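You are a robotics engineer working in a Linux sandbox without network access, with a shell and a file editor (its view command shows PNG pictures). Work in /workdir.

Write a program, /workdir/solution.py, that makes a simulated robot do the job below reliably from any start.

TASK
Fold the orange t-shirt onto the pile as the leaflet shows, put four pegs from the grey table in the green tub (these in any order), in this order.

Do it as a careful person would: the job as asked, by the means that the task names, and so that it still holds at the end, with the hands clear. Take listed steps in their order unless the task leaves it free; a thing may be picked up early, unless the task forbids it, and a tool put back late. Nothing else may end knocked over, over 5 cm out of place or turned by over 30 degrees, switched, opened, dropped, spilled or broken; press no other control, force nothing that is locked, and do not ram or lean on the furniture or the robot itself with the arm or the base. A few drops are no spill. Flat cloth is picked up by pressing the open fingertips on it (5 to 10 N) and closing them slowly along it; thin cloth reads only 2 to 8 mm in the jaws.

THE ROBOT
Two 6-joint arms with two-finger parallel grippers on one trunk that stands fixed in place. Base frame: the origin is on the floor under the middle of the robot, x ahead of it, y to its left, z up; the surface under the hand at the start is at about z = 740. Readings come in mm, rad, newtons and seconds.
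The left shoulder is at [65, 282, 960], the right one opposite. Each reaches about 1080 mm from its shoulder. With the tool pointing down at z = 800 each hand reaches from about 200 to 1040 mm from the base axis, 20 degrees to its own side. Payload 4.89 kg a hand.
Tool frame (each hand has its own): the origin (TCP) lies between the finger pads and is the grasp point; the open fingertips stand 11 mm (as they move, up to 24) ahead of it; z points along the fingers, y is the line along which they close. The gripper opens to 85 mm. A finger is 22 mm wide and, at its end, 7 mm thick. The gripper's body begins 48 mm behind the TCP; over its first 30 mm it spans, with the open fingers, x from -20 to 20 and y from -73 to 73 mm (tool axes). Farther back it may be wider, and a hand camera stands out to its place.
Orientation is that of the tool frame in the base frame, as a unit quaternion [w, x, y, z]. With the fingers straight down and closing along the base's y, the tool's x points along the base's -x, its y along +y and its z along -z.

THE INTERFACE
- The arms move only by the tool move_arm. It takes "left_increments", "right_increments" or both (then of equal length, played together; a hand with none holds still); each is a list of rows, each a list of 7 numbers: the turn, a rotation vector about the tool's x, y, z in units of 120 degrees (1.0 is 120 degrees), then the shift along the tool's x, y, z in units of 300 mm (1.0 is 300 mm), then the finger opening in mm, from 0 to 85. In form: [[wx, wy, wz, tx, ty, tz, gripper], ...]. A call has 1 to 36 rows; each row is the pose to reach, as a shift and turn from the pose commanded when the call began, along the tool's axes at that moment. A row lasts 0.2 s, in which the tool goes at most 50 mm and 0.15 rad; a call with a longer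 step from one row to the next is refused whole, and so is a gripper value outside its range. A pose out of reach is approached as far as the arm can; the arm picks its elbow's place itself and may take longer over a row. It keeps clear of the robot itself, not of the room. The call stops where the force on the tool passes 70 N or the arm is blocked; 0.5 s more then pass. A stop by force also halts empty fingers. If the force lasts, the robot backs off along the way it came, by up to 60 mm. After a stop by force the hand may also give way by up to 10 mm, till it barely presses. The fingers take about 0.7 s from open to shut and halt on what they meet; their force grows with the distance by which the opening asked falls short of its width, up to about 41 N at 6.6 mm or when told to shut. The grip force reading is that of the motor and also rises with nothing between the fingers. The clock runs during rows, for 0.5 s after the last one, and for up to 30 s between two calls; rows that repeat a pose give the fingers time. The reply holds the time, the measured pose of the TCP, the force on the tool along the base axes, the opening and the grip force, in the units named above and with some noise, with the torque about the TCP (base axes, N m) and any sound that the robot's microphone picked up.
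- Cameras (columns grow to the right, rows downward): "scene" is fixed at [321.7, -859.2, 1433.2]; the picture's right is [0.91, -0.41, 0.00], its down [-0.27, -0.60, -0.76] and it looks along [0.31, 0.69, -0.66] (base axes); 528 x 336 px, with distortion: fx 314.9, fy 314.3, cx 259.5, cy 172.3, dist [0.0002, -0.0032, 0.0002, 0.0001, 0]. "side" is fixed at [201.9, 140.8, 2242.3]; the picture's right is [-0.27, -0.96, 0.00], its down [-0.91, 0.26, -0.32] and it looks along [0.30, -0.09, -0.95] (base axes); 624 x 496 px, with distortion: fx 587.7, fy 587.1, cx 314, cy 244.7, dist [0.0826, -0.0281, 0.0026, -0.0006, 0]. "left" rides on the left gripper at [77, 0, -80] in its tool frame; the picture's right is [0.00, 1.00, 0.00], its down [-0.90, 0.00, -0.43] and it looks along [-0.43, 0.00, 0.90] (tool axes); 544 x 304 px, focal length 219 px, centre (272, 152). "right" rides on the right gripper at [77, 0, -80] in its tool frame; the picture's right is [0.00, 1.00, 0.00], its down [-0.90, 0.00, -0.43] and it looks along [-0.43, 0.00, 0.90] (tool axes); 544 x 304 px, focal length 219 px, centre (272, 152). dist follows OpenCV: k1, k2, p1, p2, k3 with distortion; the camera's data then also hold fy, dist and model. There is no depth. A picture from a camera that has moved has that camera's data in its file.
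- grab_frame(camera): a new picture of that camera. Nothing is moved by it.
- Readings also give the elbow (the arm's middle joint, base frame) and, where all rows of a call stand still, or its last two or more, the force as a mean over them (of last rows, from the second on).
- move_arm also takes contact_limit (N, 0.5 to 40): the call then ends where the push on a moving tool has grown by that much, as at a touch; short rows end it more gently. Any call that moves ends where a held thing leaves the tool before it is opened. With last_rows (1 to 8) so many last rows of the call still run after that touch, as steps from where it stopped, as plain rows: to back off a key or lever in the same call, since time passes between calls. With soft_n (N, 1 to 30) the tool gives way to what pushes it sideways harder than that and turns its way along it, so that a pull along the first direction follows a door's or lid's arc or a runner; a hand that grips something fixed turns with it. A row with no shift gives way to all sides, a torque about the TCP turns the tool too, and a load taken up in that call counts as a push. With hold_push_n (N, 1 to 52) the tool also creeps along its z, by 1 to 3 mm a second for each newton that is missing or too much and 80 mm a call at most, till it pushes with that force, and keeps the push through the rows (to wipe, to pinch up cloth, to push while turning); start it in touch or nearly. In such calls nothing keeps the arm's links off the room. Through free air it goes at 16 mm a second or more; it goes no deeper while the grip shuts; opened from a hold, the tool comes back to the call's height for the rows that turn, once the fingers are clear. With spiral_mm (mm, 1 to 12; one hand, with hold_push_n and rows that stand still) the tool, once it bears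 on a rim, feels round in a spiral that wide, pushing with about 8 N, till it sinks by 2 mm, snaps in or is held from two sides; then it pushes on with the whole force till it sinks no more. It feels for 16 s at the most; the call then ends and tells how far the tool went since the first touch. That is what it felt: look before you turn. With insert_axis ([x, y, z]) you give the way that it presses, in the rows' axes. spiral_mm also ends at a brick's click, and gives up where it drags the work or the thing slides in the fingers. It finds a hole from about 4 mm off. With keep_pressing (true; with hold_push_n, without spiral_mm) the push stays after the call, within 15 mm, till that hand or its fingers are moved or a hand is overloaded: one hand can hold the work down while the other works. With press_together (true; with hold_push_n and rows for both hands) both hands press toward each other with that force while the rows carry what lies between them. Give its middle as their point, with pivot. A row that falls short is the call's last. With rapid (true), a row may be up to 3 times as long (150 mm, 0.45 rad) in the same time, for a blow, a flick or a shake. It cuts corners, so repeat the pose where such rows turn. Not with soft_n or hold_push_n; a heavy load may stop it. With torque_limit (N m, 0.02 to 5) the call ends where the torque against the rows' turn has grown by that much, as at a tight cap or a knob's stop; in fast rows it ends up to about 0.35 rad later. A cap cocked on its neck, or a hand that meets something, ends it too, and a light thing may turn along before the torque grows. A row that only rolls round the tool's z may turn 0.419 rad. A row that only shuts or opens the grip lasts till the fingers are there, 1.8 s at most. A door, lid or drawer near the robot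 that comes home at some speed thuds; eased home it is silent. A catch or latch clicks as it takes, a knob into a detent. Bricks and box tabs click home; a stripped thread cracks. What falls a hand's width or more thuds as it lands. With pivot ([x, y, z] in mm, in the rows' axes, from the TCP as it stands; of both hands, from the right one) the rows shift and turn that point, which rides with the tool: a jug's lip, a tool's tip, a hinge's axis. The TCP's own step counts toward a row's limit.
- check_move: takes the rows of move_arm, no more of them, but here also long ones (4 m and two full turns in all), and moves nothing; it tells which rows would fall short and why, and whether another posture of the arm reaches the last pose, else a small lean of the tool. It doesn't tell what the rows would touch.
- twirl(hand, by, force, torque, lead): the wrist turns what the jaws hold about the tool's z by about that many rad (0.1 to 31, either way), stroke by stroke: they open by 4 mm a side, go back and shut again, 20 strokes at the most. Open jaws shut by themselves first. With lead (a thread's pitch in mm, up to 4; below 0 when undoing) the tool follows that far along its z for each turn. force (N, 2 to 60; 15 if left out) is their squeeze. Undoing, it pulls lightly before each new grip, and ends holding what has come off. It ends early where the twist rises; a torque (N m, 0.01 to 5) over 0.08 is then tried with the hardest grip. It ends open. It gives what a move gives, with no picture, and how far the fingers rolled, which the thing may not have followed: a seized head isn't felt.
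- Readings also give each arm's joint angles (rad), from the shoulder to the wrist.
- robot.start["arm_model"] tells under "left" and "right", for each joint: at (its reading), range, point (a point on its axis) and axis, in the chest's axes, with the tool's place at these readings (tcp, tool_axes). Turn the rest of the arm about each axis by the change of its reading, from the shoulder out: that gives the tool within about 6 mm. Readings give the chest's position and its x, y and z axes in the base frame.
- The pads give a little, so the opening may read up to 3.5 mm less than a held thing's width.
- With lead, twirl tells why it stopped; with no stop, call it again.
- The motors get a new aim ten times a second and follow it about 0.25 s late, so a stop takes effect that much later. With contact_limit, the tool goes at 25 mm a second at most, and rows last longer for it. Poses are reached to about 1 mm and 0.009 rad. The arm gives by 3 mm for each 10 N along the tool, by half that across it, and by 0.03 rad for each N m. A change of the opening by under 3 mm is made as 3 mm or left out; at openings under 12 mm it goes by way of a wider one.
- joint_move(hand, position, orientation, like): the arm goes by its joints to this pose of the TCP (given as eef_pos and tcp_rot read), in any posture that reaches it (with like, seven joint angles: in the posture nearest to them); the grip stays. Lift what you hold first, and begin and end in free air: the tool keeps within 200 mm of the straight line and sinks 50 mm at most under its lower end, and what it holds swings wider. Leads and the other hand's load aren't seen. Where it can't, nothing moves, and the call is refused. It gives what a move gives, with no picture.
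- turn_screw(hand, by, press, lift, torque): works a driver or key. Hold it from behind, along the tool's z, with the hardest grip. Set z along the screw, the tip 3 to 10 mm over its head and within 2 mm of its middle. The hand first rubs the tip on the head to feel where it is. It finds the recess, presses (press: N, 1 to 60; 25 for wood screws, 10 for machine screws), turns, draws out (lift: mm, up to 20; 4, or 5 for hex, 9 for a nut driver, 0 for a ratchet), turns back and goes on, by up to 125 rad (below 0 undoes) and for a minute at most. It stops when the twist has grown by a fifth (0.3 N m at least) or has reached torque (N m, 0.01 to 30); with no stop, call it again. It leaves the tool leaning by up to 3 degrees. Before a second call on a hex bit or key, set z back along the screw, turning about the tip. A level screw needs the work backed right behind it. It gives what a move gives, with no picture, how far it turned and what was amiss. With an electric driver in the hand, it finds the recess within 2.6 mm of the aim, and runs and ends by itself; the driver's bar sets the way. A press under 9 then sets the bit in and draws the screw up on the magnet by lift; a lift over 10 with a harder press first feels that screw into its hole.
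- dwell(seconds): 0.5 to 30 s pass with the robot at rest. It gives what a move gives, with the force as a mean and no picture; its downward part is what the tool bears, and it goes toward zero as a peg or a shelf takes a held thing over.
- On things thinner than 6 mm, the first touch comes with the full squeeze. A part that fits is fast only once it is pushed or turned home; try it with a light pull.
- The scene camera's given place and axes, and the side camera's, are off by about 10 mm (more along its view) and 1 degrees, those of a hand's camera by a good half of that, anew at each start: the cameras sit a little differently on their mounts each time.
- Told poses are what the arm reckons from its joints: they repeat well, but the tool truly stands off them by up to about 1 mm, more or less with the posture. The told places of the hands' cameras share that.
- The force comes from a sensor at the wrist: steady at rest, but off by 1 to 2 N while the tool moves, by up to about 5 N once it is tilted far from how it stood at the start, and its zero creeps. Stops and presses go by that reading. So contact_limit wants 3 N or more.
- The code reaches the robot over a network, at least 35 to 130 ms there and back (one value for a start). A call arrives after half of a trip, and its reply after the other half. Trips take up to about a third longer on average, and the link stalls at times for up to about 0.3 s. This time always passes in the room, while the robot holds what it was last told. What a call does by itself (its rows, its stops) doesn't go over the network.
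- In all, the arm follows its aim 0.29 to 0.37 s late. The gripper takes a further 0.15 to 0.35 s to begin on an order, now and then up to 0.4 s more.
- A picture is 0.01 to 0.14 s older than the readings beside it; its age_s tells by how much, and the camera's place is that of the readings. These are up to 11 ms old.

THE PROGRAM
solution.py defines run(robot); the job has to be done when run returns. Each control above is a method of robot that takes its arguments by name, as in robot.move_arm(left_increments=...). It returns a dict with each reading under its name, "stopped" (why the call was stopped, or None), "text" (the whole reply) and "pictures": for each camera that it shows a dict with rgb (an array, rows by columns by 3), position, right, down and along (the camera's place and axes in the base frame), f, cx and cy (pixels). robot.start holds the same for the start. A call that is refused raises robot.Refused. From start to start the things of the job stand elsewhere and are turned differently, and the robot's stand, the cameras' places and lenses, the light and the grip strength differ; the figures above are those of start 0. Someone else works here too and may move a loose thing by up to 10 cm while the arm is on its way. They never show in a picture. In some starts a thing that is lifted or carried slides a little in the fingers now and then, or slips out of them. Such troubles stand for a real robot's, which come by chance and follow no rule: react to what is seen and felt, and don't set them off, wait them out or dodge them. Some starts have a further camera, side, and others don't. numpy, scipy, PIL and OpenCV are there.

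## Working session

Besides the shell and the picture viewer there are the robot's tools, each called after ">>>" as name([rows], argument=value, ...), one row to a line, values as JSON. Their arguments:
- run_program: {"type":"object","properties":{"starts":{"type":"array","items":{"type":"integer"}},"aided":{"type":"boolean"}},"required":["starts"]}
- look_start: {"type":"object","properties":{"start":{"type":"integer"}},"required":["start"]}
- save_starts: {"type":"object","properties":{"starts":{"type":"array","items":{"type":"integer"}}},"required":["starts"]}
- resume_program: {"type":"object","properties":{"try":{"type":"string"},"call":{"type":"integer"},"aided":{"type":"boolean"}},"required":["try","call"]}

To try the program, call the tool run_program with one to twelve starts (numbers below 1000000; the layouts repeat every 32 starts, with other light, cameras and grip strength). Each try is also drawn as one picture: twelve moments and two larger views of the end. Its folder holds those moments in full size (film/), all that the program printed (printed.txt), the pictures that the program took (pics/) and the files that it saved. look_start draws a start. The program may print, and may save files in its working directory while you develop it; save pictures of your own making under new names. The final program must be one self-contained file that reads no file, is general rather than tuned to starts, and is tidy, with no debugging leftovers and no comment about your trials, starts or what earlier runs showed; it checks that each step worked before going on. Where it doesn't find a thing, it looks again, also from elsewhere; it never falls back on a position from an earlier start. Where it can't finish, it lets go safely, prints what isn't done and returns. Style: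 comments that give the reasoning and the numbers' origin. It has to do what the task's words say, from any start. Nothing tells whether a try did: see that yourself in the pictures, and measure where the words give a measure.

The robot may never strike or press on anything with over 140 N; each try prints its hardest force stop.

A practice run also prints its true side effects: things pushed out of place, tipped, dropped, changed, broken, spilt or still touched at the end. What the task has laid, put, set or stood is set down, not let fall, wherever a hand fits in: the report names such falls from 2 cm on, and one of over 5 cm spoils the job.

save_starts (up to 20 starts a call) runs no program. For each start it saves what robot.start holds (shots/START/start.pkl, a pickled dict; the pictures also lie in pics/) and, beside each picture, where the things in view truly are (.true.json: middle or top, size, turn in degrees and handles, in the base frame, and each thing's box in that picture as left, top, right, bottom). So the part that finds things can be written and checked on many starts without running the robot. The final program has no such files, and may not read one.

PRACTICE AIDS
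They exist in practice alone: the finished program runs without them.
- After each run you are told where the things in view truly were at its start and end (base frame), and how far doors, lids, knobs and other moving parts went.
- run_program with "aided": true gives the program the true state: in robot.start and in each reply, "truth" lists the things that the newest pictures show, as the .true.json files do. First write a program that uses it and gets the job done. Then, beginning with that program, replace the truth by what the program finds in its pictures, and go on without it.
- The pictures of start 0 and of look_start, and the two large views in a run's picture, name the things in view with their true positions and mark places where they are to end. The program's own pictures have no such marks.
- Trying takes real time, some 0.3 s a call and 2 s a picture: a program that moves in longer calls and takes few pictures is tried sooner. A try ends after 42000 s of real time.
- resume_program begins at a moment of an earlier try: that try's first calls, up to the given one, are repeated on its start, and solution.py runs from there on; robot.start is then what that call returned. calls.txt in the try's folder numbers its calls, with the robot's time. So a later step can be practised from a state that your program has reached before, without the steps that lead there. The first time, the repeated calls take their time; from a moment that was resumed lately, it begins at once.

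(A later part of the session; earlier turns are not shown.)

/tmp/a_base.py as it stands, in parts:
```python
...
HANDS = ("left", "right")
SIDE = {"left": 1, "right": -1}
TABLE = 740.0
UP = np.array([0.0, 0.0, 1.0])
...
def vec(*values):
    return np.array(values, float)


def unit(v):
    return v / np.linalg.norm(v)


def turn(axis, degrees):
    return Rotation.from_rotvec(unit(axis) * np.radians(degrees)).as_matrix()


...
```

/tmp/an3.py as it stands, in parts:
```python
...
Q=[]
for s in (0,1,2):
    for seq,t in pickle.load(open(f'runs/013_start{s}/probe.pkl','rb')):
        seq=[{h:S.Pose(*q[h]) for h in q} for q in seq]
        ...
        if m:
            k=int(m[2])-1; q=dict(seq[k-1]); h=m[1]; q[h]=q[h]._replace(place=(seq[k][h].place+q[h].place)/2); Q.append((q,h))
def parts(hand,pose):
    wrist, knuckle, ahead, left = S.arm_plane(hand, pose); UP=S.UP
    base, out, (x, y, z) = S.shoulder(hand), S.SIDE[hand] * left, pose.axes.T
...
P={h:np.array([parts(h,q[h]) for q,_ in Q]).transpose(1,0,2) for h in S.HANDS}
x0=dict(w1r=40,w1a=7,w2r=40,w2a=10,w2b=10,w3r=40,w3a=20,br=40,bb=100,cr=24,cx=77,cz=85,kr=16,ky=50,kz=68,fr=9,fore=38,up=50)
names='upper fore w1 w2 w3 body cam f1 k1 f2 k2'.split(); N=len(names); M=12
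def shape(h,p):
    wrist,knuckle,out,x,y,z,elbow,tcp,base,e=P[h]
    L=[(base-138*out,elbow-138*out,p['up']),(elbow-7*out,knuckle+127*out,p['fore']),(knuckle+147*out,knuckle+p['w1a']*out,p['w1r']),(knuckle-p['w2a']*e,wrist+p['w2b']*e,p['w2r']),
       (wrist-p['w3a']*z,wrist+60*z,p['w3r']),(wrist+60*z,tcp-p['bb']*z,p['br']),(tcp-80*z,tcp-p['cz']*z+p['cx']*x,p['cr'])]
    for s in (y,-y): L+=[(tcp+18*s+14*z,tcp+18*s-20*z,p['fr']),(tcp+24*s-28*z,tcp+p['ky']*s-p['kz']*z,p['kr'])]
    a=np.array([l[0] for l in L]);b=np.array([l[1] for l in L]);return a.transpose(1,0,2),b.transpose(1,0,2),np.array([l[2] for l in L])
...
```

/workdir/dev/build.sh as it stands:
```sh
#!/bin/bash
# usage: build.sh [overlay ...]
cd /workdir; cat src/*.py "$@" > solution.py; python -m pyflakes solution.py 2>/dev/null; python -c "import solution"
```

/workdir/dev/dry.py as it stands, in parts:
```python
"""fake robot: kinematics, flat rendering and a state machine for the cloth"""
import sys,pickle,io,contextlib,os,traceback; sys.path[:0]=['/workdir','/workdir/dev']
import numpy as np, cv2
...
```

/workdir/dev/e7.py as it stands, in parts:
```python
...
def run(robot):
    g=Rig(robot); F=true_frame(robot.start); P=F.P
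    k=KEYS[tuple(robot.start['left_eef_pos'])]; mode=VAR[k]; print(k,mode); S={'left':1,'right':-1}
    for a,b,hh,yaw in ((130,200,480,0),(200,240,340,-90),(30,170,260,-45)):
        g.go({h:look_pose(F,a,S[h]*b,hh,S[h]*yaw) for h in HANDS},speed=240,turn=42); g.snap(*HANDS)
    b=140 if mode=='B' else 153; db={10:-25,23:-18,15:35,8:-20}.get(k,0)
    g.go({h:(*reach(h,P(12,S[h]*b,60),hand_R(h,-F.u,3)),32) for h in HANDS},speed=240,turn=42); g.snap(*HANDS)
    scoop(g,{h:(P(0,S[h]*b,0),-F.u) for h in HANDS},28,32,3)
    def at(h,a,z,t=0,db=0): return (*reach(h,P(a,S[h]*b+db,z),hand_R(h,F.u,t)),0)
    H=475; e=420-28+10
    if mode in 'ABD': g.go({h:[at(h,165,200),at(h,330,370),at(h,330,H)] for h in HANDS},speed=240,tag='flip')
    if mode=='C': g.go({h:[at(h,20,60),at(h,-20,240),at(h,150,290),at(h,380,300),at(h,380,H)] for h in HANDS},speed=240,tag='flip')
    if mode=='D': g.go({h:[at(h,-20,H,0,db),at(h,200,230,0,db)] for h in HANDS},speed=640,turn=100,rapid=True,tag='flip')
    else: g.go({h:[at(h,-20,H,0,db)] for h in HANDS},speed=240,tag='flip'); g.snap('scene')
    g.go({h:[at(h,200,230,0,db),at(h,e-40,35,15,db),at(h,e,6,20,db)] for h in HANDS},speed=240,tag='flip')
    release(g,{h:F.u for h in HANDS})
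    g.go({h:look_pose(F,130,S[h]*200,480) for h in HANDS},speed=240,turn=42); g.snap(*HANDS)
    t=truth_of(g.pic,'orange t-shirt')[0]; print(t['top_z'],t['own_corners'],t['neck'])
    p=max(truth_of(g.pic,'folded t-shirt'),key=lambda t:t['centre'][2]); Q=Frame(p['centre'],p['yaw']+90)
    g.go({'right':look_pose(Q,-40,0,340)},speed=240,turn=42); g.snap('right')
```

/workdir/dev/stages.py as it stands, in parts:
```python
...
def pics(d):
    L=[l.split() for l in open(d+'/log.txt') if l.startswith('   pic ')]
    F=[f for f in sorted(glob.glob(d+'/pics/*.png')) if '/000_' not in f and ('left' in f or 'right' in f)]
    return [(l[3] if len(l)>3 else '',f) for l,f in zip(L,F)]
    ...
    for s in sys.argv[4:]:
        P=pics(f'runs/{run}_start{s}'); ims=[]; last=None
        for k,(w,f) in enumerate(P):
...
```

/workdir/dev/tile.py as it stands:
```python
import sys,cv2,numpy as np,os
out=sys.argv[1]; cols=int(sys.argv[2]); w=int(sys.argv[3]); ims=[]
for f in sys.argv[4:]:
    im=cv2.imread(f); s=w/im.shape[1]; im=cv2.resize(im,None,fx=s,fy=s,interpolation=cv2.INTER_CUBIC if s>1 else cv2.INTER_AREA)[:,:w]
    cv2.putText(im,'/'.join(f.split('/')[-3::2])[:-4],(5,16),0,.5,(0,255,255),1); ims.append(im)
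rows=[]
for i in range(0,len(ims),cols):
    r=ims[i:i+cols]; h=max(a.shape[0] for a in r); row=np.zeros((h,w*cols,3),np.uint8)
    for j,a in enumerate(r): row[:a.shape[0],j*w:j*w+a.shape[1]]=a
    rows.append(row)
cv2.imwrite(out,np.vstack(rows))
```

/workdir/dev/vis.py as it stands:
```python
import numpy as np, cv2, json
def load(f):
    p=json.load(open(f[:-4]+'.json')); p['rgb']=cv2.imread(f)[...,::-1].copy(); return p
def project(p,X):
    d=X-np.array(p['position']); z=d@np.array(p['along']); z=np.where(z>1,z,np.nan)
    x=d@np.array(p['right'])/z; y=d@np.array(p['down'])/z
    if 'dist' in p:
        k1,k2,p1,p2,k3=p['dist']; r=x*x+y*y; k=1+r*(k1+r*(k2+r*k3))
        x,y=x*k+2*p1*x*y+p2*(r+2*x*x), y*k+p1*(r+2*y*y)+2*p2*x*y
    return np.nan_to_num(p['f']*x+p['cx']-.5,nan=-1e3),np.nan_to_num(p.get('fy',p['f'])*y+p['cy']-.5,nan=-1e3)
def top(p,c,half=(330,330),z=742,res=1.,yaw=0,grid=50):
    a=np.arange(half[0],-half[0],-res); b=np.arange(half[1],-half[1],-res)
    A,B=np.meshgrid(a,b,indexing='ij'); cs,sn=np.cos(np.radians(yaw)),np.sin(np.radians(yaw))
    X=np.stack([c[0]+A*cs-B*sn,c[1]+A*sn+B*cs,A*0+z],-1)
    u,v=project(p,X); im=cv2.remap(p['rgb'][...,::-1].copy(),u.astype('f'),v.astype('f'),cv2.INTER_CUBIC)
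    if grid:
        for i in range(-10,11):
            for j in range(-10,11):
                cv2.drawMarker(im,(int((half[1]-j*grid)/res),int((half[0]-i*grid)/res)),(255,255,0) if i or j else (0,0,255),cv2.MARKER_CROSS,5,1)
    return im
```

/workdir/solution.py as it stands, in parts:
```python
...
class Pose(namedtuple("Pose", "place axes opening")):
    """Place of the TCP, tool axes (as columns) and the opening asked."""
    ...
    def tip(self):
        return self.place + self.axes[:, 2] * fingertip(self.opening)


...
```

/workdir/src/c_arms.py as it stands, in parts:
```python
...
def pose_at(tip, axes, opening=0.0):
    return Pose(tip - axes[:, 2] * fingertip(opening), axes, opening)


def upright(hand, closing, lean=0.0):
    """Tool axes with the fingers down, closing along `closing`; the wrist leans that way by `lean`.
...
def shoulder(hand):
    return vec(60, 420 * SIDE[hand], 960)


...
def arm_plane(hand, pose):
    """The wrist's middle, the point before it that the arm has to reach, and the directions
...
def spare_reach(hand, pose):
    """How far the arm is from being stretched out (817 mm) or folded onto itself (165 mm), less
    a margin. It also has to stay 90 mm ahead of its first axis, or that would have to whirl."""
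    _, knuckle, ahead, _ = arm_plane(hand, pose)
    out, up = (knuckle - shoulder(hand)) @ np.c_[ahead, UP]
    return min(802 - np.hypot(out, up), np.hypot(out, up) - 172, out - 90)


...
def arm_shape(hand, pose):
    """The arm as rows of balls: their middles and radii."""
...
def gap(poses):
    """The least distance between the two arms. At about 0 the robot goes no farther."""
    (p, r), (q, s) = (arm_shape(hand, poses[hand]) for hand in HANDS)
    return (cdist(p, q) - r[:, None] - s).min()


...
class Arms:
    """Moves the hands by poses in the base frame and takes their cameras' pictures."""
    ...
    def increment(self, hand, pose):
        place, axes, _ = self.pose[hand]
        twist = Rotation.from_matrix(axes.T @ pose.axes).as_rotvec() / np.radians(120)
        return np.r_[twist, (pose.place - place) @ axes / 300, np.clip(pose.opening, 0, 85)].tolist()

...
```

View /tmp/t.png

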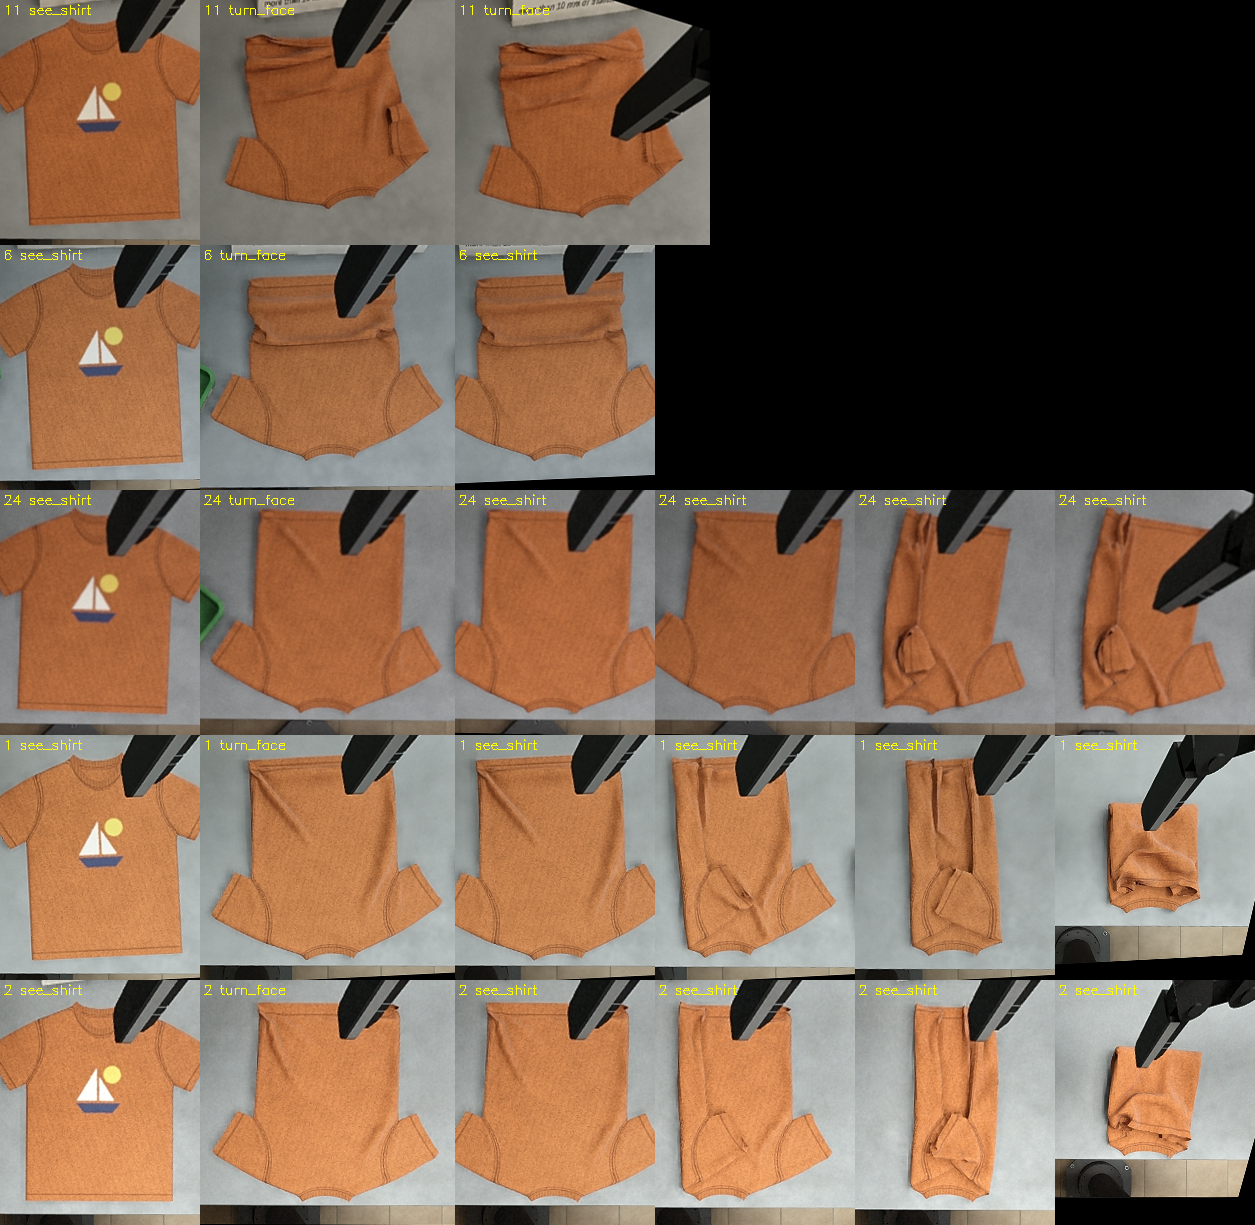

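```bash
cd /workdir; cat > dev/finals.py <<'E'
import sys; sys.path[:0]=['/workdir','/workdir/dev']
from stages import *
import re,ast
out,run=sys.argv[1:3]; ims=[]
for s in sys.argv[3:]:
    d=f'runs/{run}_start{s}'; P=pics(d); L=open(d+'/log.txt').read().split('\n')
    T=[ast.literal_eval(l[6:]) for l in L if l.startswith('TRUTH')]; l=[l for l in L if l.startswith('PILE')]
    if not l: continue
    n=list(map(float,re.findall(r'-?[\d.]+',l[-1]))); c,yaw=n[:2],n[3]
    f=[f for w,f in P if 'misfit' in w and 'oblique' not in w][-1]; im=top(load(f),c,(150,135),798,1.,yaw,grid=0); cv2.rectangle(im,(135-94,150-114),(135+94,150+114),(255,0,0),1)
    o=[f for w,f in P if 'oblique' in w]; ob=cv2.resize(cv2.imread(o[-1])[20:200,120:424],(270,160)) if o else np.zeros((160,270,3),'u1')
    t=[t for t in T if 'orange' in t['name']]; txt=s
    if t:
        t=t[-1]; R=np.array([[np.cos(np.radians(yaw)),-np.sin(np.radians(yaw))],[np.sin(np.radians(yaw)),np.cos(np.radians(yaw))]])
        print(s,'top',t['top_z'],'corners',((np.array(t['corners'])[:,:2]-c)@R).round().astype(int).tolist(),'hem',[((np.array(p[:2])-c)@R).round().astype(int).tolist()+[int(p[2])] for p in t['own_corners'][:2]],'misfit',n[4:]); txt+=f" top {t['top_z']:.0f}"
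    cv2.putText(im,txt,(3,14),0,.5,(0,0,0),1); ims.append(np.vstack([im,ob]))
k=min(len(ims),6 if len(ims)>8 else 4 if len(ims)>6 else 6)
while len(ims)%k: ims.append(ims[0]*0)
cv2.imwrite(out,np.vstack([np.hstack(ims[i:i+k]) for i in range(0,len(ims),k)]))
E
python dev/finals.py /tmp/t.png 014 0 8 26 31 16 19 10; for s in 1 2; do tail -n 7 runs/014_start$s/log.txt | cut -c1-330; done; sed -n '/fold_side/,$p' runs/014_start24/log.txt | grep -v "pic " | cut -c1-190 | head -16
```

```text
0 top 836.0 corners [[136, -43], [124, 59], [-66, 87], [-60, -86]] hem [[115, 50, 783], [65, -59, 785]] misfit [-16.0, 49.0, -9.0, -6.0]
8 top 832.0 corners [[125, 72], [-70, 72], [-58, -82], [128, -73]] hem [[100, 77, 791], [124, -46, 776]] misfit [-8.0, 31.0, -14.0, -14.0]
26 top 838.0 corners [[122, 62], [-60, 86], [-58, -95], [119, -68]] hem [[123, 57, 778], [119, -68, 777]] misfit [-20.0, 39.0, 10.0, -7.0]
31 top 826.0 corners [[121, 51], [-67, 84], [-73, -86], [102, -93]] hem [[127, 43, 775], [96, -84, 791]] misfit [-13.0, 13.0, 11.0, -5.0]
16 top 812.0 corners [[111, -75], [100, 103], [-109, 108], [-107, -76]] hem [[63, 83, 761], [71, -37, 786]] misfit [3.0, 8.0, -12.0, 15.0]
19 top 809.0 corners [[102, -84], [89, 113], [-113, 106], [-102, -76]] hem [[66, 80, 761], [73, -42, 786]] misfit [-1.0, 8.0, -13.0, 9.0]
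10 top 812.0 corners [[89, 106], [-114, 96], [-111, -90], [96, -93]] hem [[90, 77, 790], [81, -61, 788]] misfit [3.0, 3.0, 6.0, 16.0]
121.9 1574s lay_on_pile.lay_on_pile.take_hold l tip[478 -66   8] err[ 1.4 -0.   5.3] w7.7 f[1 1 6] r tip[ 479 -205    7] err[ 0.4 -0.1  4.9] w8.3 f[2 2 6]  
124.7 1677s lay_on_pile.lay_on_pile l tip[348 -68 280] err[-0.8  0.8 -2.5] w7.0 f[ 0  0 -1] r tip[ 351 -208  280] err[-1.6  1.2 -3.1] w7.7 f[ 0  1 -1]  
129.9 1918s lay_on_pile.lay_on_pile l tip[ 356 -485   72] err[20.5  8.1 17.2] w7.0 f[ 0 -1  0] r tip[ 382 -624   75] err[22.4  2.7 20.7] w7.7 f[0 0 0] stopped in row 22 (left hand): the arm was blocked (arm near the other arm); the commanded pose is now the measured one ['stops so far: 1', 'stopped in row 22 (left hand): the arm
131.7 2095s let_go l tip[ 357 -485   57] err[ 0.6  0.4 53.5] w7.0 f[-1  0  2] stopped in row 1 (left hand): the force on the tool changed by as much as was asked; the commanded pose now lies on the row's line, as far along as the tool got ['stops so far: 1', "stopped in row 1 (left hand): the force on the tool changed by as much
133.9 2178s let_go l tip[ 357 -485  150] err[ 1.9  2.1 -1.7] w30.1 f[-1  0 -1]  ['stops so far: 1']
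135.8 2235s let_go r tip[ 382 -623   55] err[ 0.4 -0.1 52. ] w7.7 f[-1  1  2] stopped in row 1 (right hand): the force on the tool changed by as much as was asked; the commanded pose now lies on the row's line, as far along as the tool got ['stops so far: 1', "stopped in row 1 (right hand): the force on the tool changed by as mu
137.5 2290s let_go r tip[ 382 -623  150] err[ 0.   0.4 -1.3] w29.4 f[0 1 0]  ['stops so far: 1']
122.8 1483s lay_on_pile.lay_on_pile.take_hold l tip[479  69   7] err[0.4 0.2 0.3] w42.4 f[0 0 1] r tip[478 -71   7] err[-0.2 -0.6  0.4] w42.4 f[0 0 2]  
125.9 1602s lay_on_pile.lay_on_pile.take_hold l tip[462  71   8] err[ 2.6 -0.1  5.4] w7.6 f[3 0 7] r tip[458 -70   7] err[ 0.8 -0.6  4.8] w8.0 f[2 0 8]  
128.7 1709s lay_on_pile.lay_on_pile l tip[331  78 280] err[-1.4  0.1 -3. ] w7.2 f[ 0 -1  0] r tip[323 -62 280] err[-0.7  0.8 -2.6] w7.6 f[ 0  0 -1]  
134.2 1988s lay_on_pile.lay_on_pile l tip[ 355 -377   54] err[-1.4  0.6 -1.1] w7.2 f[ 2 -1  6] r tip[ 328 -514   54] err[-0.9  0.2  0.6] w7.6 f[1 0 2]  
138.9 2242s lay_on_pile.lay_on_pile.slide_off r tip[ 297 -621  144] err[-1.7  1.   0.7] w29.6 f[0 0 0]  
141.6 2361s lay_on_pile.lay_on_pile.slide_off l tip[ 305 -369   53] err[ -50.2 -102.6  -91.4] w30.0 f[0 0 0] stopped in row 11 (left hand): the arm was blocked (arm near the other arm); the commanded pose is now the measured one ['left hand out of reach, approached as far as the arm can: row 10 (row 10: the arm would meet the ot
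143.2 2401s let_go l tip[ 305 -369   53] err[  0.2   0.2 -96.6] w30.0 f[0 0 0]  ['left hand out of reach, approached as far as the arm can: row 4 (row 4: the arm would meet the other arm; short by 31.0 mm and 0.035 rad)', 'stops so far: 1']
58.6 586s fold_side.take_hold.travel.travel r tip[576 382  60] err[-3.3 -0.5  0.6] w32.1 f[0 1 1] l tip[858 296  57] err[ 0.5 -0.4  0.3] w32.4 f[0 0 0]  
60.4 602s fold_side.take_hold r tip[583 392   6] err[0.1 0.1 0.3] w32.1 f[-1  0  3] l tip[858 292   2] err[-0.5  1.  -0.2] w32.4 f[1 0 1]  
63.5 672s fold_side.take_hold r tip[576 380   2] err[ 1.2  1.3 -0.3] w0.0 f[1 2 7] l tip[858 277   2] err[0.6 1.5 0.7] w3.3 f[0 3 7]  
66.6 759s fold_side.take_hold.release r tip[599 417  96] err[-0.6 -5.  -6. ] w36.0 f[0 0 0]  
68.2 801s fold_side.take_hold.travel.travel r tip[576 382  60] err[ 0.4  0.1 -4. ] w32.1 f[0 0 0]  
69.7 839s fold_side.take_hold r tip[586 397   7] err[-1.2 -0.8  0.3] w32.1 f[0 0 2]  
72.8 907s fold_side.take_hold r tip[578 385   2] err[ 0.1  1.  -0.6] w0.0 f[1 2 9]  
75.9 985s fold_side.take_hold.release r tip[600 421  96] err[-0.4 -5.3 -5.8] w36.0 f[-1  0  0]  
77.6 1031s fold_side.take_hold.travel.travel r tip[576 382  60] err[-0.1 -0.2 -3.3] w32.1 f[0 0 1]  
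79.2 1075s fold_side.take_hold r tip[593 408   8] err[-0.8 -0.9  0.3] w32.1 f[-1  0  2]  
82.2 1158s fold_side.take_hold r tip[586 397   3] err[ 0.8  1.9 -0.5] w0.0 f[0 2 8]  
85.3 1244s fold_side.take_hold.release r tip[608 433  98] err[-1.  -5.4 -6.3] w36.0 f[-1  0  0]  
87.1 1284s fold_side.take_hold.travel.travel r tip[576 382  60] err[-0.3 -1.2 -4.7] w32.1 f[0 0 1]  
88.5 1320s fold_side.take_hold r tip[589 401   7] err[-0.4 -0.1  0.2] w32.1 f[-1 -1  2]  
91.6 1399s fold_side.take_hold r tip[581 390   2] err[ 0.7  2.4 -0.7] w1.2 f[0 2 7]  
94.8 1473s fold_side.take_hold.release r tip[603 426  97] err[-0.3 -5.4 -6.5] w36.3 f[-1  0  0]  
```

View /tmp/t.png

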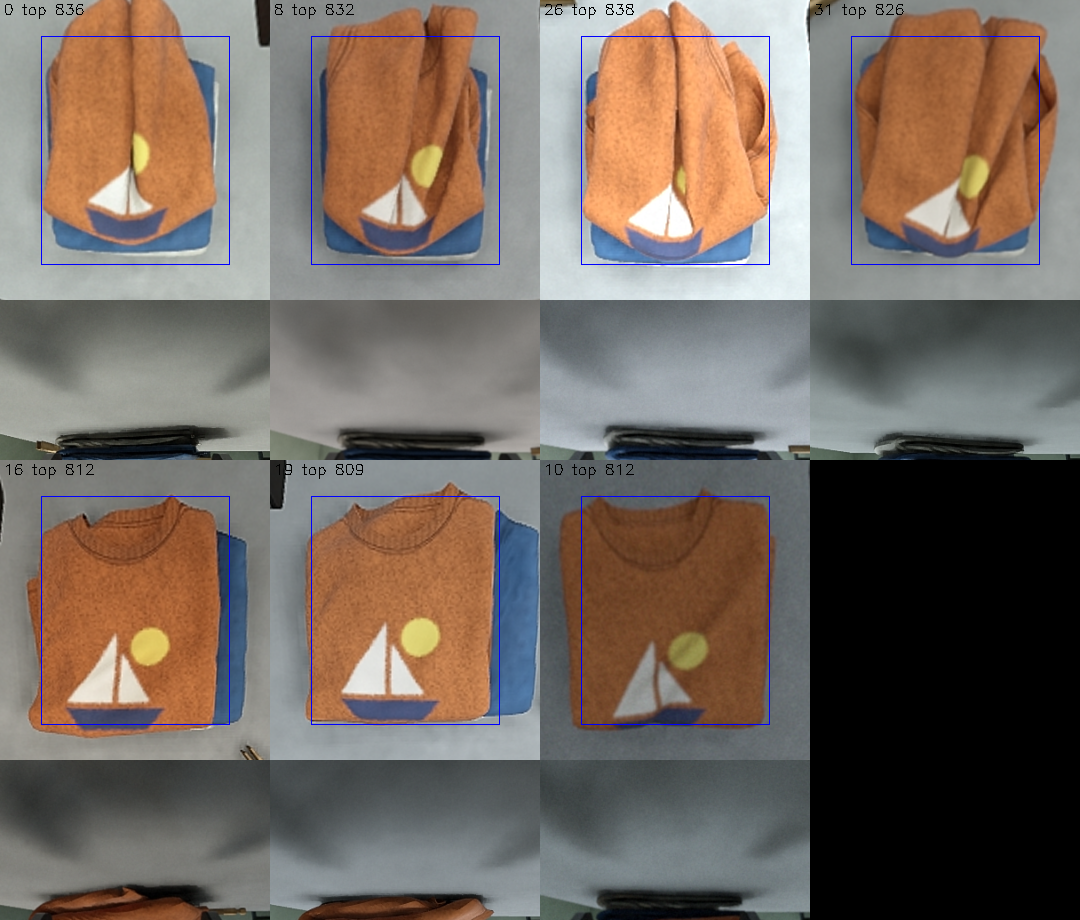

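```bash
cd /workdir; grep "row 22" runs/014_start1/log.txt | cut -c330-700; for s in 16 19; do grep -B4 -A1 "slide_off" runs/014_start$s/log.txt | tail -n 6 | cut -c1-150; done; python - <<'E'
import sys; sys.path[:0]=['.','dev']
from stages import pics
import subprocess
P=[f for w,f in pics('runs/014_start24') if 'fold_side.take_hold' in w and 'right' in f]
subprocess.run(['python','dev/tile.py','/tmp/t.png','3','520']+P[:6])
E
sed -n '/fold_side/,$p' runs/014_start24/log.txt | grep -v "pic " | cut -c1-190 | sed -n 17,30p
```

```text
m was blocked (arm near the other arm); the commanded pose is now the measured one']
   pic 41 right lay_on_pile.take_hold
145.6 2352s lay_on_pile.take_hold r tip[ 662 -308    7] err[ 0.1 -0.2  0.4] w41.9 f[0 0 2]  
148.7 2458s lay_on_pile.take_hold r tip[ 656 -290    8] err[ 1.6 -1.   5.6] w7.0 f[ 2 -2  6]  
150.6 2519s lay_on_pile r tip[ 687 -366   16] err[-0.4  0.5 -2.7] w6.7 f[0 2 1]  
155.2 2579s lay_on_pile.slide_off r tip[ 794 -338  107] err[-0.1 -0.2 -3.7] w29.4 f[0 1 1]  
158.3 2585s misfit_on_pile.misfit_on_pile.stand_by.travel.travel l tip[571 463 220] err[-0.8 -0.1 -3.2] w60.5 f[0 0 0] r tip[ 623 -295  220] err[ 0.2 
   pic 41 right lay_on_pile.take_hold
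151.0 2368s lay_on_pile.take_hold r tip[ 569 -358    7] err[ 0.1 -0.1 -0.3] w42.2 f[0 0 1]  
154.2 2462s lay_on_pile.take_hold r tip[ 567 -339    8] err[ 0.7 -1.3  5.3] w6.9 f[ 0 -1  8]  
156.2 2519s lay_on_pile r tip[ 575 -413   16] err[-0.5  0.4 -2.9] w6.3 f[0 2 1]  
160.1 2561s lay_on_pile.slide_off r tip[ 685 -417  107] err[-0.2  1.1 -3.6] w30.4 f[-1  0  0]  
162.1 2564s misfit_on_pile.misfit_on_pile.stand_by.travel.travel l tip[505 405 220] err[ 0.  -0.4 -1.6] w60.4 f[1 1 1] r tip[ 538 -355  220] err[ 0.4 
97.7 1512s fold_side.take_hold.release l tip[859 320  93] err[-0.7 -0.8 -3.6] w36.3 f[ 0  1 -1]  
101.5 1521s see_shirt.look.travel.travel l tip[666 319 376] err[ 0.1 -2.3 -3.4] w85.2 f[0 0 0] r tip[660 -21 376] err[ 2.5  0.4 -3.8] w84.9 f[ 1  0 -1]  
105.5 1530s fold_side.take_hold.travel.travel r tip[594 384  61] err[-2.9 -1.2 -0.6] w32.1 f[-1  0  1] l tip[874 296  57] err[-0.8  1.7 -0.3] w32.1 f[0 1 0]  
107.2 1544s fold_side.take_hold r tip[597 400   8] err[ 0.7 -0.5  0.3] w32.1 f[-1  0  2] l tip[873 292   2] err[ 0.  -0.1  0.4] w32.1 f[1 1 0]  
110.2 1611s fold_side.take_hold r tip[589 390   4] err[ 1.4  2.2 -0.6] w0.0 f[1 2 8] l tip[873 277   2] err[0.7 0.9 0.8] w3.6 f[0 3 8]  
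113.2 1690s fold_side.take_hold.release r tip[614 423  98] err[-0.4 -4.4 -6.3] w36.0 f[0 1 0]  
114.8 1734s fold_side.take_hold.travel.travel r tip[594 384  61] err[-0.8 -0.7 -4.6] w32.1 f[0 1 0]  
116.2 1773s fold_side.take_hold r tip[597 400   8] err[-0.5 -0.5  0.2] w32.1 f[0 0 2]  
119.3 1859s fold_side.take_hold r tip[588 389   4] err[ 1.   1.9 -0.2] w0.0 f[0 2 8]  
122.3 2043s fold_side.take_hold.release r tip[614 423  99] err[-1.5 -3.6 -7.4] w36.0 f[0 1 0]  
124.0 2106s fold_side.take_hold.travel.travel r tip[594 384  61] err[-0.2 -0.4 -5.6] w32.1 f[-1  1  1]  
125.5 2141s fold_side.take_hold r tip[597 400   8] err[-1.  -0.2  0.3] w32.1 f[0 0 1]  
128.5 2210s fold_side.take_hold r tip[588 390   3] err[ 0.8  2.7 -0.8] w0.0 f[1 2 7]  
131.8 2283s fold_side.take_hold.release r tip[614 424  98] err[-2.  -4.9 -5.8] w36.0 f[-1  1  0]  
```

View /tmp/t.png

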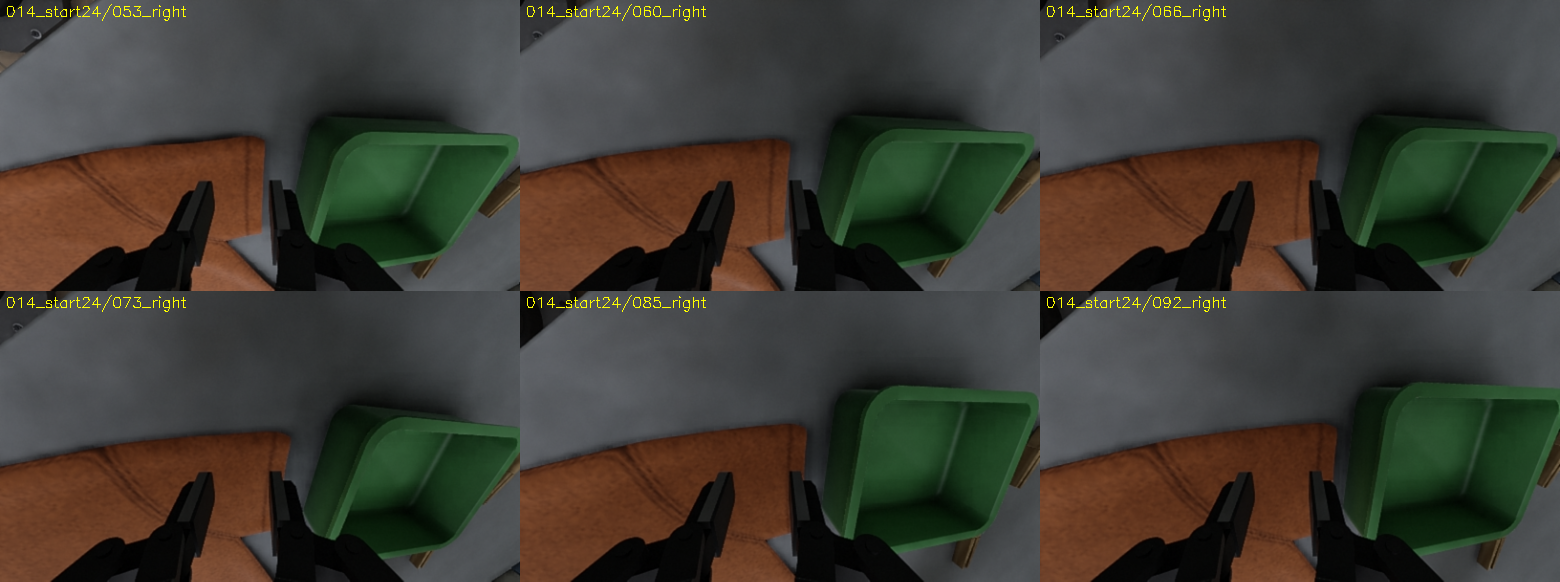

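```bash
cd /workdir; for d in runs/012_start* runs/014_start*; do echo -n "$d "; grep carry $d/log.txt | grep turn_face | head -3 | awk '{printf "%s ",$1}' | awk '{printf "%.1f %.1f\n",$2-$1,$3-$2}'; done | tr '\n' ';'; cat > dev/o_probe.py <<'E'


def run(robot):
    import pickle, time
    arms = Arms(robot); rng = np.random.default_rng(int(abs(robot.start["left_eef_pos"][0]) * 10)); out = []
    t0 = time.time()
    while time.time() - t0 < 420:
        P = {}
        mid = vec(rng.uniform(240, 460), rng.uniform(-620, -200), TABLE + rng.uniform(0, 250))
        for h, s in SIDE.items():
            lean = Rotation.from_rotvec(np.r_[rng.normal(0, 10, 2), 0], degrees=True).as_matrix()
            ax = lean @ upright(h, turn(UP, rng.normal(0, 15))[:, 0])
            P[h] = pose_at(mid + vec(rng.normal(0, 30), s * rng.uniform(60, 170), rng.normal(0, 20)), ax, 30.)
        if spare_reach("right", P["right"]) < 0: continue
        ap = turn(UP, rng.uniform(0, 70))[:, 0]
        seq = [{"right": P["right"], "left": P["left"]._replace(place=P["left"].place + ap * d)} for d in np.linspace(140, -64, 35)]
        seq = [q for q in seq if min(spare_reach(*i) for i in q.items()) > 0]
        if len(seq) < 25 or gap(seq[0]) < 70 or gap(seq[-1]) > 40: continue
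        try:
            r = robot.check_move(**{h + "_increments": [arms.increment(h, q[h]) for q in seq] for h in HANDS})
        except robot.Refused as e:
            continue
        out.append(([{h: tuple(q[h]) for h in HANDS} for q in seq], r["text"]))
    pickle.dump(out, open("probe.pkl", "wb")); print(len(out))
E
dev/build.sh dev/o_probe.py
```

```text
runs/012_start0 2.2 3.4;runs/012_start10 2.8 3.8;runs/012_start11 2.9 2.7;runs/012_start16 2.3 2.8;runs/012_start2 2.8 4.1;runs/012_start21 2.2 2.8;runs/012_start6 2.1 2.5;runs/012_start8 2.1 3.2;runs/014_start0 2.2 2.6;runs/014_start1 2.8 3.3;runs/014_start10 2.9 2.6;runs/014_start11 2.1 2.3;runs/014_start16 2.2 2.7;runs/014_start19 2.9 3.5;runs/014_start2 2.8 2.6;runs/014_start24 2.9 2.8;runs/014_start26 3.1 2.8;runs/014_start31 3.0 3.5;runs/014_start6 2.8 3.1;runs/014_start8 2.2 2.5;
```

>>> run_program(starts=[2], aided=true)

```text
start 2: the program ran to its end; ended at 62 s after 568 calls; force stops 0; side effects: none; picture: runs/015_start2/film.png
truly, at the start (base frame, mm): orange t-shirt middle [513.0, -2.0, 742.0], its own corners (two of the hem, then the upper outer ends) [[281.0, 164.0, 742.0], [282.0, -169.0, 742.0], [628.0, -254.0, 743.0], [627.0, 250.0, 743.0]], the middle of its top edge [716.0, -2.0, 742.0], 100% lying open; peg middle [659.0, -370.0, 748.0], turned 27.0 degrees; peg middle [754.0, 523.0, 748.0], turned 157.0 degrees; peg middle [942.0, 390.0, 748.0], turned 10.0 degrees; peg middle [663.0, -514.0, 748.0], turned 87.0 degrees; green tub middle [461.0, 428.0, 767.0], turned 17.0 degrees; folded t-shirt middle [420.0, -458.0, 771.0], turned -99.0 degrees; folded t-shirt middle [417.0, -472.0, 750.0], turned -102.0 degrees
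truly, at the end (base frame, mm): orange t-shirt middle [513.0, -2.0, 742.0], its own corners (two of the hem, then the upper outer ends) [[281.0, 164.0, 742.0], [282.0, -169.0, 742.0], [628.0, -254.0, 743.0], [627.0, 250.0, 743.0]], the middle of its top edge [716.0, -2.0, 742.0], 100% lying open; peg middle [659.0, -370.0, 748.0], turned 27.0 degrees; peg middle [754.0, 523.0, 748.0], turned 157.0 degrees; peg middle [942.0, 390.0, 748.0], turned 10.0 degrees; peg middle [663.0, -514.0, 748.0], turned 87.0 degrees; green tub middle [461.0, 428.0, 767.0], turned 17.0 degrees; folded t-shirt middle [420.0, -458.0, 771.0], turned -99.0 degrees; folded t-shirt middle [417.0, -472.0, 750.0], turned -102.0 degrees
568
```

```bash
cd /workdir; python - <<'E'
s=open('/tmp/an3.py').read()
s=s.replace("for s in (0,1,2):\n    for seq,t in pickle.load(open(f'runs/013_start{s}/probe.pkl','rb')):","for s in ('013_start0','013_start1','013_start2','015_start2'):\n    for seq,t in pickle.load(open(f'runs/{s}/probe.pkl','rb')):")
s=s.replace("k=int(m[2])-1; q=","k=int(m[2])-1\n            if k<1 or float(m[3])>7: continue\n            q=")
s=s.replace("fore=38,up=50)","fore=38,up=50,sr=60,sa=160,er=60,ea=160,pr=60,pa=20,w1b=147)").replace("'upper fore w1","'sh el ped upper fore w1").replace("L=[(base-138","L=[(base-p['sa']*out,base,p['sr']),(elbow-p['ea']*out,elbow,p['er']),(base+p['pa']*S.UP,base-160*S.UP,p['pr']),(base-138").replace("knuckle+147*out","knuckle+p['w1b']*out")
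open('/tmp/an4.py','w').write(s+"\nprint(len(Q),np.percentile([S.gap(q) for q,h in Q[420:]],[0,10,50,90,98,100]).round())")
E
python /tmp/an4.py
```

```text
{'w1r': 66.2, 'w1a': 48.9, 'w2r': 39.9, 'w2a': 27.8, 'w2b': 3.4, 'w3r': 41.3, 'w3a': 30.8, 'br': 37.7, 'bb': 148.9, 'cr': 1.5, 'cx': 100.7, 'cz': 112.4, 'kr': 1.6, 'ky': 74.8, 'kz': 76.3, 'fr': 16.0, 'fore': 38.6, 'up': 50.0, 'sr': 69.3, 'sa': 180.1, 'er': 60.0, 'ea': 160.0, 'pr': 60.0, 'pa': 20.0, 'w1b': 147.0}
('w2', 'w3') 207 [-10.  -2.   0.   2.   6.]
('w3', 'w3') 104 [-6. -2.  0.  2.  3.]
('w2', 'w2') 66 [-4. -2. -0.  2.  4.]
('body', 'w3') 8 [-6. -3.  2. 21. 23.]
('w1', 'w2') 4 [-2. -2. -0.  4.  6.]
('k1', 'k2') 4 [-1. -1.  0.  1.  1.]
('f2', 'sh') 4 [-3. -2.  0.  4.  5.]
('body', 'cam') 3 [-6. -5. -1. -0. -0.]
('body', 'w2') 3 [ 2.  2.  4. 22. 27.]
('cam', 'w3') 3 [-9. -6.  2.  9. 11.]
('k2', 'sh') 3 [-6. -5. -0.  2.  3.]
('fore', 'w3') 2 [-1. -1.  0.  1.  1.]
('body', 'body') 2 [-3. -3. -2. -1. -1.]
('f1', 'k1') 2 [-2. -1.  4.  9. 10.]
('body', 'k1') 2 [-1. -1. -0.  0.  0.]
('cam', 'sh') 1 [6. 6. 6. 6. 6.]
('cam', 'w2') 1 [2. 2. 2. 2. 2.]
('cam', 'f2') 1 [-6. -6. -6. -6. -6.]
('k1', 'w2') 1 [-1. -1. -1. -1. -1.]
('sh', 'w2') 1 [-14. -14. -14. -14. -14.]
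left [-14.  -2.   0.   3.  27.]
right [-10.  -3.  -1.   1.  23.]
422 [-7. -6. -5. -3. -3. -3.]
```

```bash
cd /workdir; python - <<'E'
import pickle,re,collections,sys; sys.path.insert(0,'/workdir')
import solution as S, numpy as np
D=pickle.load(open(f'runs/015_start2/probe.pkl','rb'))
C=collections.Counter(re.sub(r'[\d.]+','#',t)[:110] for _,t in D)
for k,v in C.most_common(6): print(v,repr(k))
R=[]
for seq,t in D:
    seq=[{h:S.Pose(*q[h]) for h in q} for q in seq]
    m=re.match(r'(\w+) hand would fall short: row (\d+) \(row \d+: the arm would meet the other arm; short by ([\d.]+)',t)
    if m: k=int(m[2])-1; R.append((m[1],k,float(m[3]),round(S.gap(seq[k])),seq[k]['left'].tip.round(),seq[k]['right'].tip.round()))
print(collections.Counter((r[0],r[1]==0,r[2]>7) for r in R))
for r in [r for r in R if r[1]>0][:14]: print(*r)
E
```

```text
171 'every row is in reach'
31 'left hand would fall short: row #, #, #, #, # (row #: the arm would meet the other arm; short by # mm and # ra'
24 'left hand would fall short: row #, #, #, #, #, # (row #: the arm would meet the other arm; short by # mm and #'
23 'left hand would fall short: row #, #, #, # (row #: the arm would meet the other arm; short by # mm and # rad; '
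22 'left hand would fall short: row #, #, #, #, #, #, #, #, #, # (row #: the arm would meet the other arm; short b'
19 'left hand would fall short: row #, #, #, #, #, #, #, #, #, #, # (row #: the arm would meet the other arm; shor'
Counter({('left', False, False): 15, ('left', False, True): 7})
left 34 4.0 30 [ 198. -182.  965.] [ 283. -438.  947.]
left 34 8.0 -10 [ 404. -185.  818.] [ 399. -291.  825.]
left 33 3.0 -8 [ 334. -418.  855.] [ 382. -572.  888.]
left 34 7.0 33 [ 306. -324.  847.] [ 299. -540.  896.]
left 34 3.0 -8 [ 416. -421.  864.] [ 432. -556.  817.]
left 34 8.0 -13 [ 244. -292.  987.] [ 325. -445.  973.]
left 34 5.0 -11 [ 340. -352.  985.] [ 369. -490.  942.]
left 25 8.0 -10 [ 306. -344.  802.] [ 390. -545.  791.]
left 34 8.0 -11 [ 354. -449.  900.] [ 354. -627.  881.]
left 34 4.0 18 [ 306. -286.  912.] [ 308. -529.  946.]
left 34 5.0 -11 [ 297. -234.  775.] [ 302. -325.  802.]
left 34 8.0 -6 [ 332. -316.  841.] [ 421. -501.  868.]
left 34 7.0 7 [ 253. -239.  920.] [ 282. -395.  954.]
left 34 8.0 20 [ 258. -224.  834.] [ 343. -431.  856.]
```

```bash
cd /workdir; python - <<'E'
s=open('/tmp/an4.py').read()
s=s.replace(r"row (\d+) \(row \d+: the arm",r"row [\d, ]+\(row (\d+): the arm").replace("float(m[3])>7","float(m[3])>12")
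open('/tmp/an4.py','w').write(s)
E
python /tmp/an4.py | head -14;  python /tmp/an4.py | tail -1
```

```text
{'w1r': 68.4, 'w1a': 28.8, 'w2r': 39.1, 'w2a': 28.2, 'w2b': 4.9, 'w3r': 40.7, 'w3a': 32.1, 'br': 39.6, 'bb': 123.5, 'cr': -0.1, 'cx': 98.4, 'cz': 93.5, 'kr': 12.0, 'ky': 49.4, 'kz': 50.4, 'fr': 25.5, 'fore': 38.3, 'up': 47.4, 'sr': 107.6, 'sa': 125.8, 'er': 60.0, 'ea': 160.0, 'pr': 60.0, 'pa': 20.0, 'w1b': 147.0}
('w2', 'w3') 197 [-9. -5.  0.  3.  5.]
('k2', 'sh') 129 [-8. -4.  0.  8. 21.]
('w3', 'w3') 108 [-8. -4.  0.  3.  4.]
('w2', 'w2') 81 [-6. -3. -0.  3.  4.]
('f2', 'sh') 49 [-20. -10.   1.  16.  34.]
('w1', 'w3') 45 [-14.  -5.  -1.   3.  20.]
('body', 'sh') 41 [-14. -10.   1.   8.  19.]
('sh', 'w1') 27 [-13.  -7.   1.  10.  15.]
('w1', 'w2') 23 [-3. -3.  0.  3.  5.]
('sh', 'w3') 17 [-21. -17.  -8.   0.   9.]
('sh', 'w2') 15 [-10.  -6.  -0.   5.   7.]
('upper', 'w2') 12 [-3. -3. -0.  9. 33.]
('body', 'body') 10 [-14. -12.  -4.   0.   1.]
805 [-15.  -8.  23.  42.  46.  51.]
```

```bash
cd /workdir; python - <<'E'
s=open('/tmp/an4.py').read()
s=s.replace("(wrist-knuckle)/100])","(wrist-knuckle)/100,ahead,S.unit(elbow-base),S.unit(knuckle+127*out-elbow+7*out)])").replace("wrist,knuckle,out,x,y,z,elbow,tcp,base,e=P[h]","wrist,knuckle,out,x,y,z,elbow,tcp,base,e,ahead,ua,fa=P[h]")
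s=s.replace("sr=60,sa=160,er=60,ea=160,pr=60,pa=20,w1b=147","sr=70,sa=150,sb=100,su=0,er=60,ea=160,pr=70,pa=30,w1b=147,f2r=45,f2a=90,f2b=150,f2u=0,w1e=0")
s=s.replace("(base-p['sa']*out,base,p['sr'])","(base-p['sa']*out+p['su']*ua,base-p['sb']*out+p['su']*ua,p['sr']),(knuckle+p['f2a']*out+p['f2u']*fa,knuckle+p['f2b']*out+p['f2u']*fa,p['f2r'])").replace("'sh el","'sh fo2 el")
s=s.replace("(knuckle+p['w1b']*out,knuckle+p['w1a']*out,p['w1r'])","(knuckle+p['w1b']*out,knuckle+p['w1a']*out+p['w1e']*e,p['w1r'])")
s=s.replace("(x-X0)/8]","(x-X0)/W]").replace("f=lambda x","W=np.array([1. if k in('cr','cx','cz','kr','ky','kz','fr','br','bb') else 15 for k in K])\nf=lambda x")
s+='''
# raw picture of the shoulder cluster: left-hand surface points in the right shoulder's frame
import matplotlib; matplotlib.use('Agg')
'''
open('/tmp/an5.py','w').write(s.split("# raw")[0])
E
python /tmp/an5.py | head -14
```

```text
{'w1r': 40.0, 'w1a': 7.0, 'w2r': 39.0, 'w2a': 28.4, 'w2b': 5.1, 'w3r': 40.7, 'w3a': 32.3, 'br': 40.1, 'bb': 126.2, 'cr': 10.1, 'cx': 78.7, 'cz': 83.8, 'kr': 12.3, 'ky': 53.4, 'kz': 52.9, 'fr': 23.6, 'fore': 38.1, 'up': 47.7, 'sr': 109.7, 'sa': 121.4, 'sb': 100.0, 'su': 13.5, 'er': 60.0, 'ea': 160.0, 'pr': 70.0, 'pa': 30.0, 'w1b': 147.0, 'f2r': 57.9, 'f2a': 120.8, 'f2b': 150.0, 'f2u': 16.4, 'w1e': 0.0}
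('w2', 'w3') 237 [-10.  -5.   0.   3.   6.]
('k2', 'sh') 148 [-13.  -4.   1.   9.  21.]
('w3', 'w3') 104 [-8. -4.  0.  3.  4.]
('w2', 'w2') 101 [-6. -3. -0.  3.  5.]
('sh', 'w2') 43 [-11.  -8.  -1.   4.  12.]
('body', 'sh') 36 [-11.  -7.   2.  11.  16.]
('f2', 'sh') 28 [-16. -10.   2.  15.  32.]
('sh', 'w3') 23 [-18. -13.  -7.   1.   5.]
('upper', 'w2') 15 [-3. -3. -0.  8. 33.]
('body', 'body') 11 [-14. -13.  -5.   1.   2.]
('body', 'w2') 9 [ 0.  1.  3. 19. 20.]
('body', 'w3') 8 [-1. -0.  4. 15. 17.]
('k1', 'k2') 8 [-18. -16.  -5.  -1.   1.]
```

```bash
cd /workdir; cat > /tmp/an6.py <<'E'
exec(open('/tmp/an4.py').read().split('def parts')[0])
import cv2
im=np.full((560,1120,3),255,'u1'); n=0
for q,h in Q[400:]:
    if S.gap(q)<10: continue
    n+=1
    _,_,ahead,left=S.arm_plane('right',q['right']); base=S.shoulder('right'); M=np.c_[ahead,left,S.UP]
    p,r=S.arm_shape('left',q['left']); keep=np.tile(np.arange(11),10); sel=(keep>=2)&(keep!=6)
    p=(p[sel]-base)@M; r=r[sel]
    c=np.array([0,138,0]); d=np.linalg.norm(p-c,axis=1)-r; k=d.argmin(); s=p[k]-(p[k]-c)/np.linalg.norm(p[k]-c)*r[k]
    col=[(0,0,0),(0,0,0),(0,0,0),(255,0,0),(0,160,0),(0,0,255),(0,0,0),(255,0,255),(0,200,200),(255,0,255),(0,200,200)][keep[sel][k]]
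    cv2.circle(im,(int(400-s[1]),int(380-s[0])),2,col,-1); cv2.circle(im,(int(960-s[1]),int(280-s[2])),2,col,-1)
for x,y in((400,380),(960,280)):
    for i in range(-1,7):
        cv2.line(im,(x-50*i,0),(x-50*i,560),(220,220,220)); 
    for i in range(-4,6): cv2.line(im,(x-350,y-50*i),(x+100,y-50*i),(220,220,220))
    cv2.circle(im,(x,y),4,(0,0,0),1)
cv2.imwrite('/tmp/t.png',im); print(n)
E
python /tmp/an6.py
```

```text
256
```

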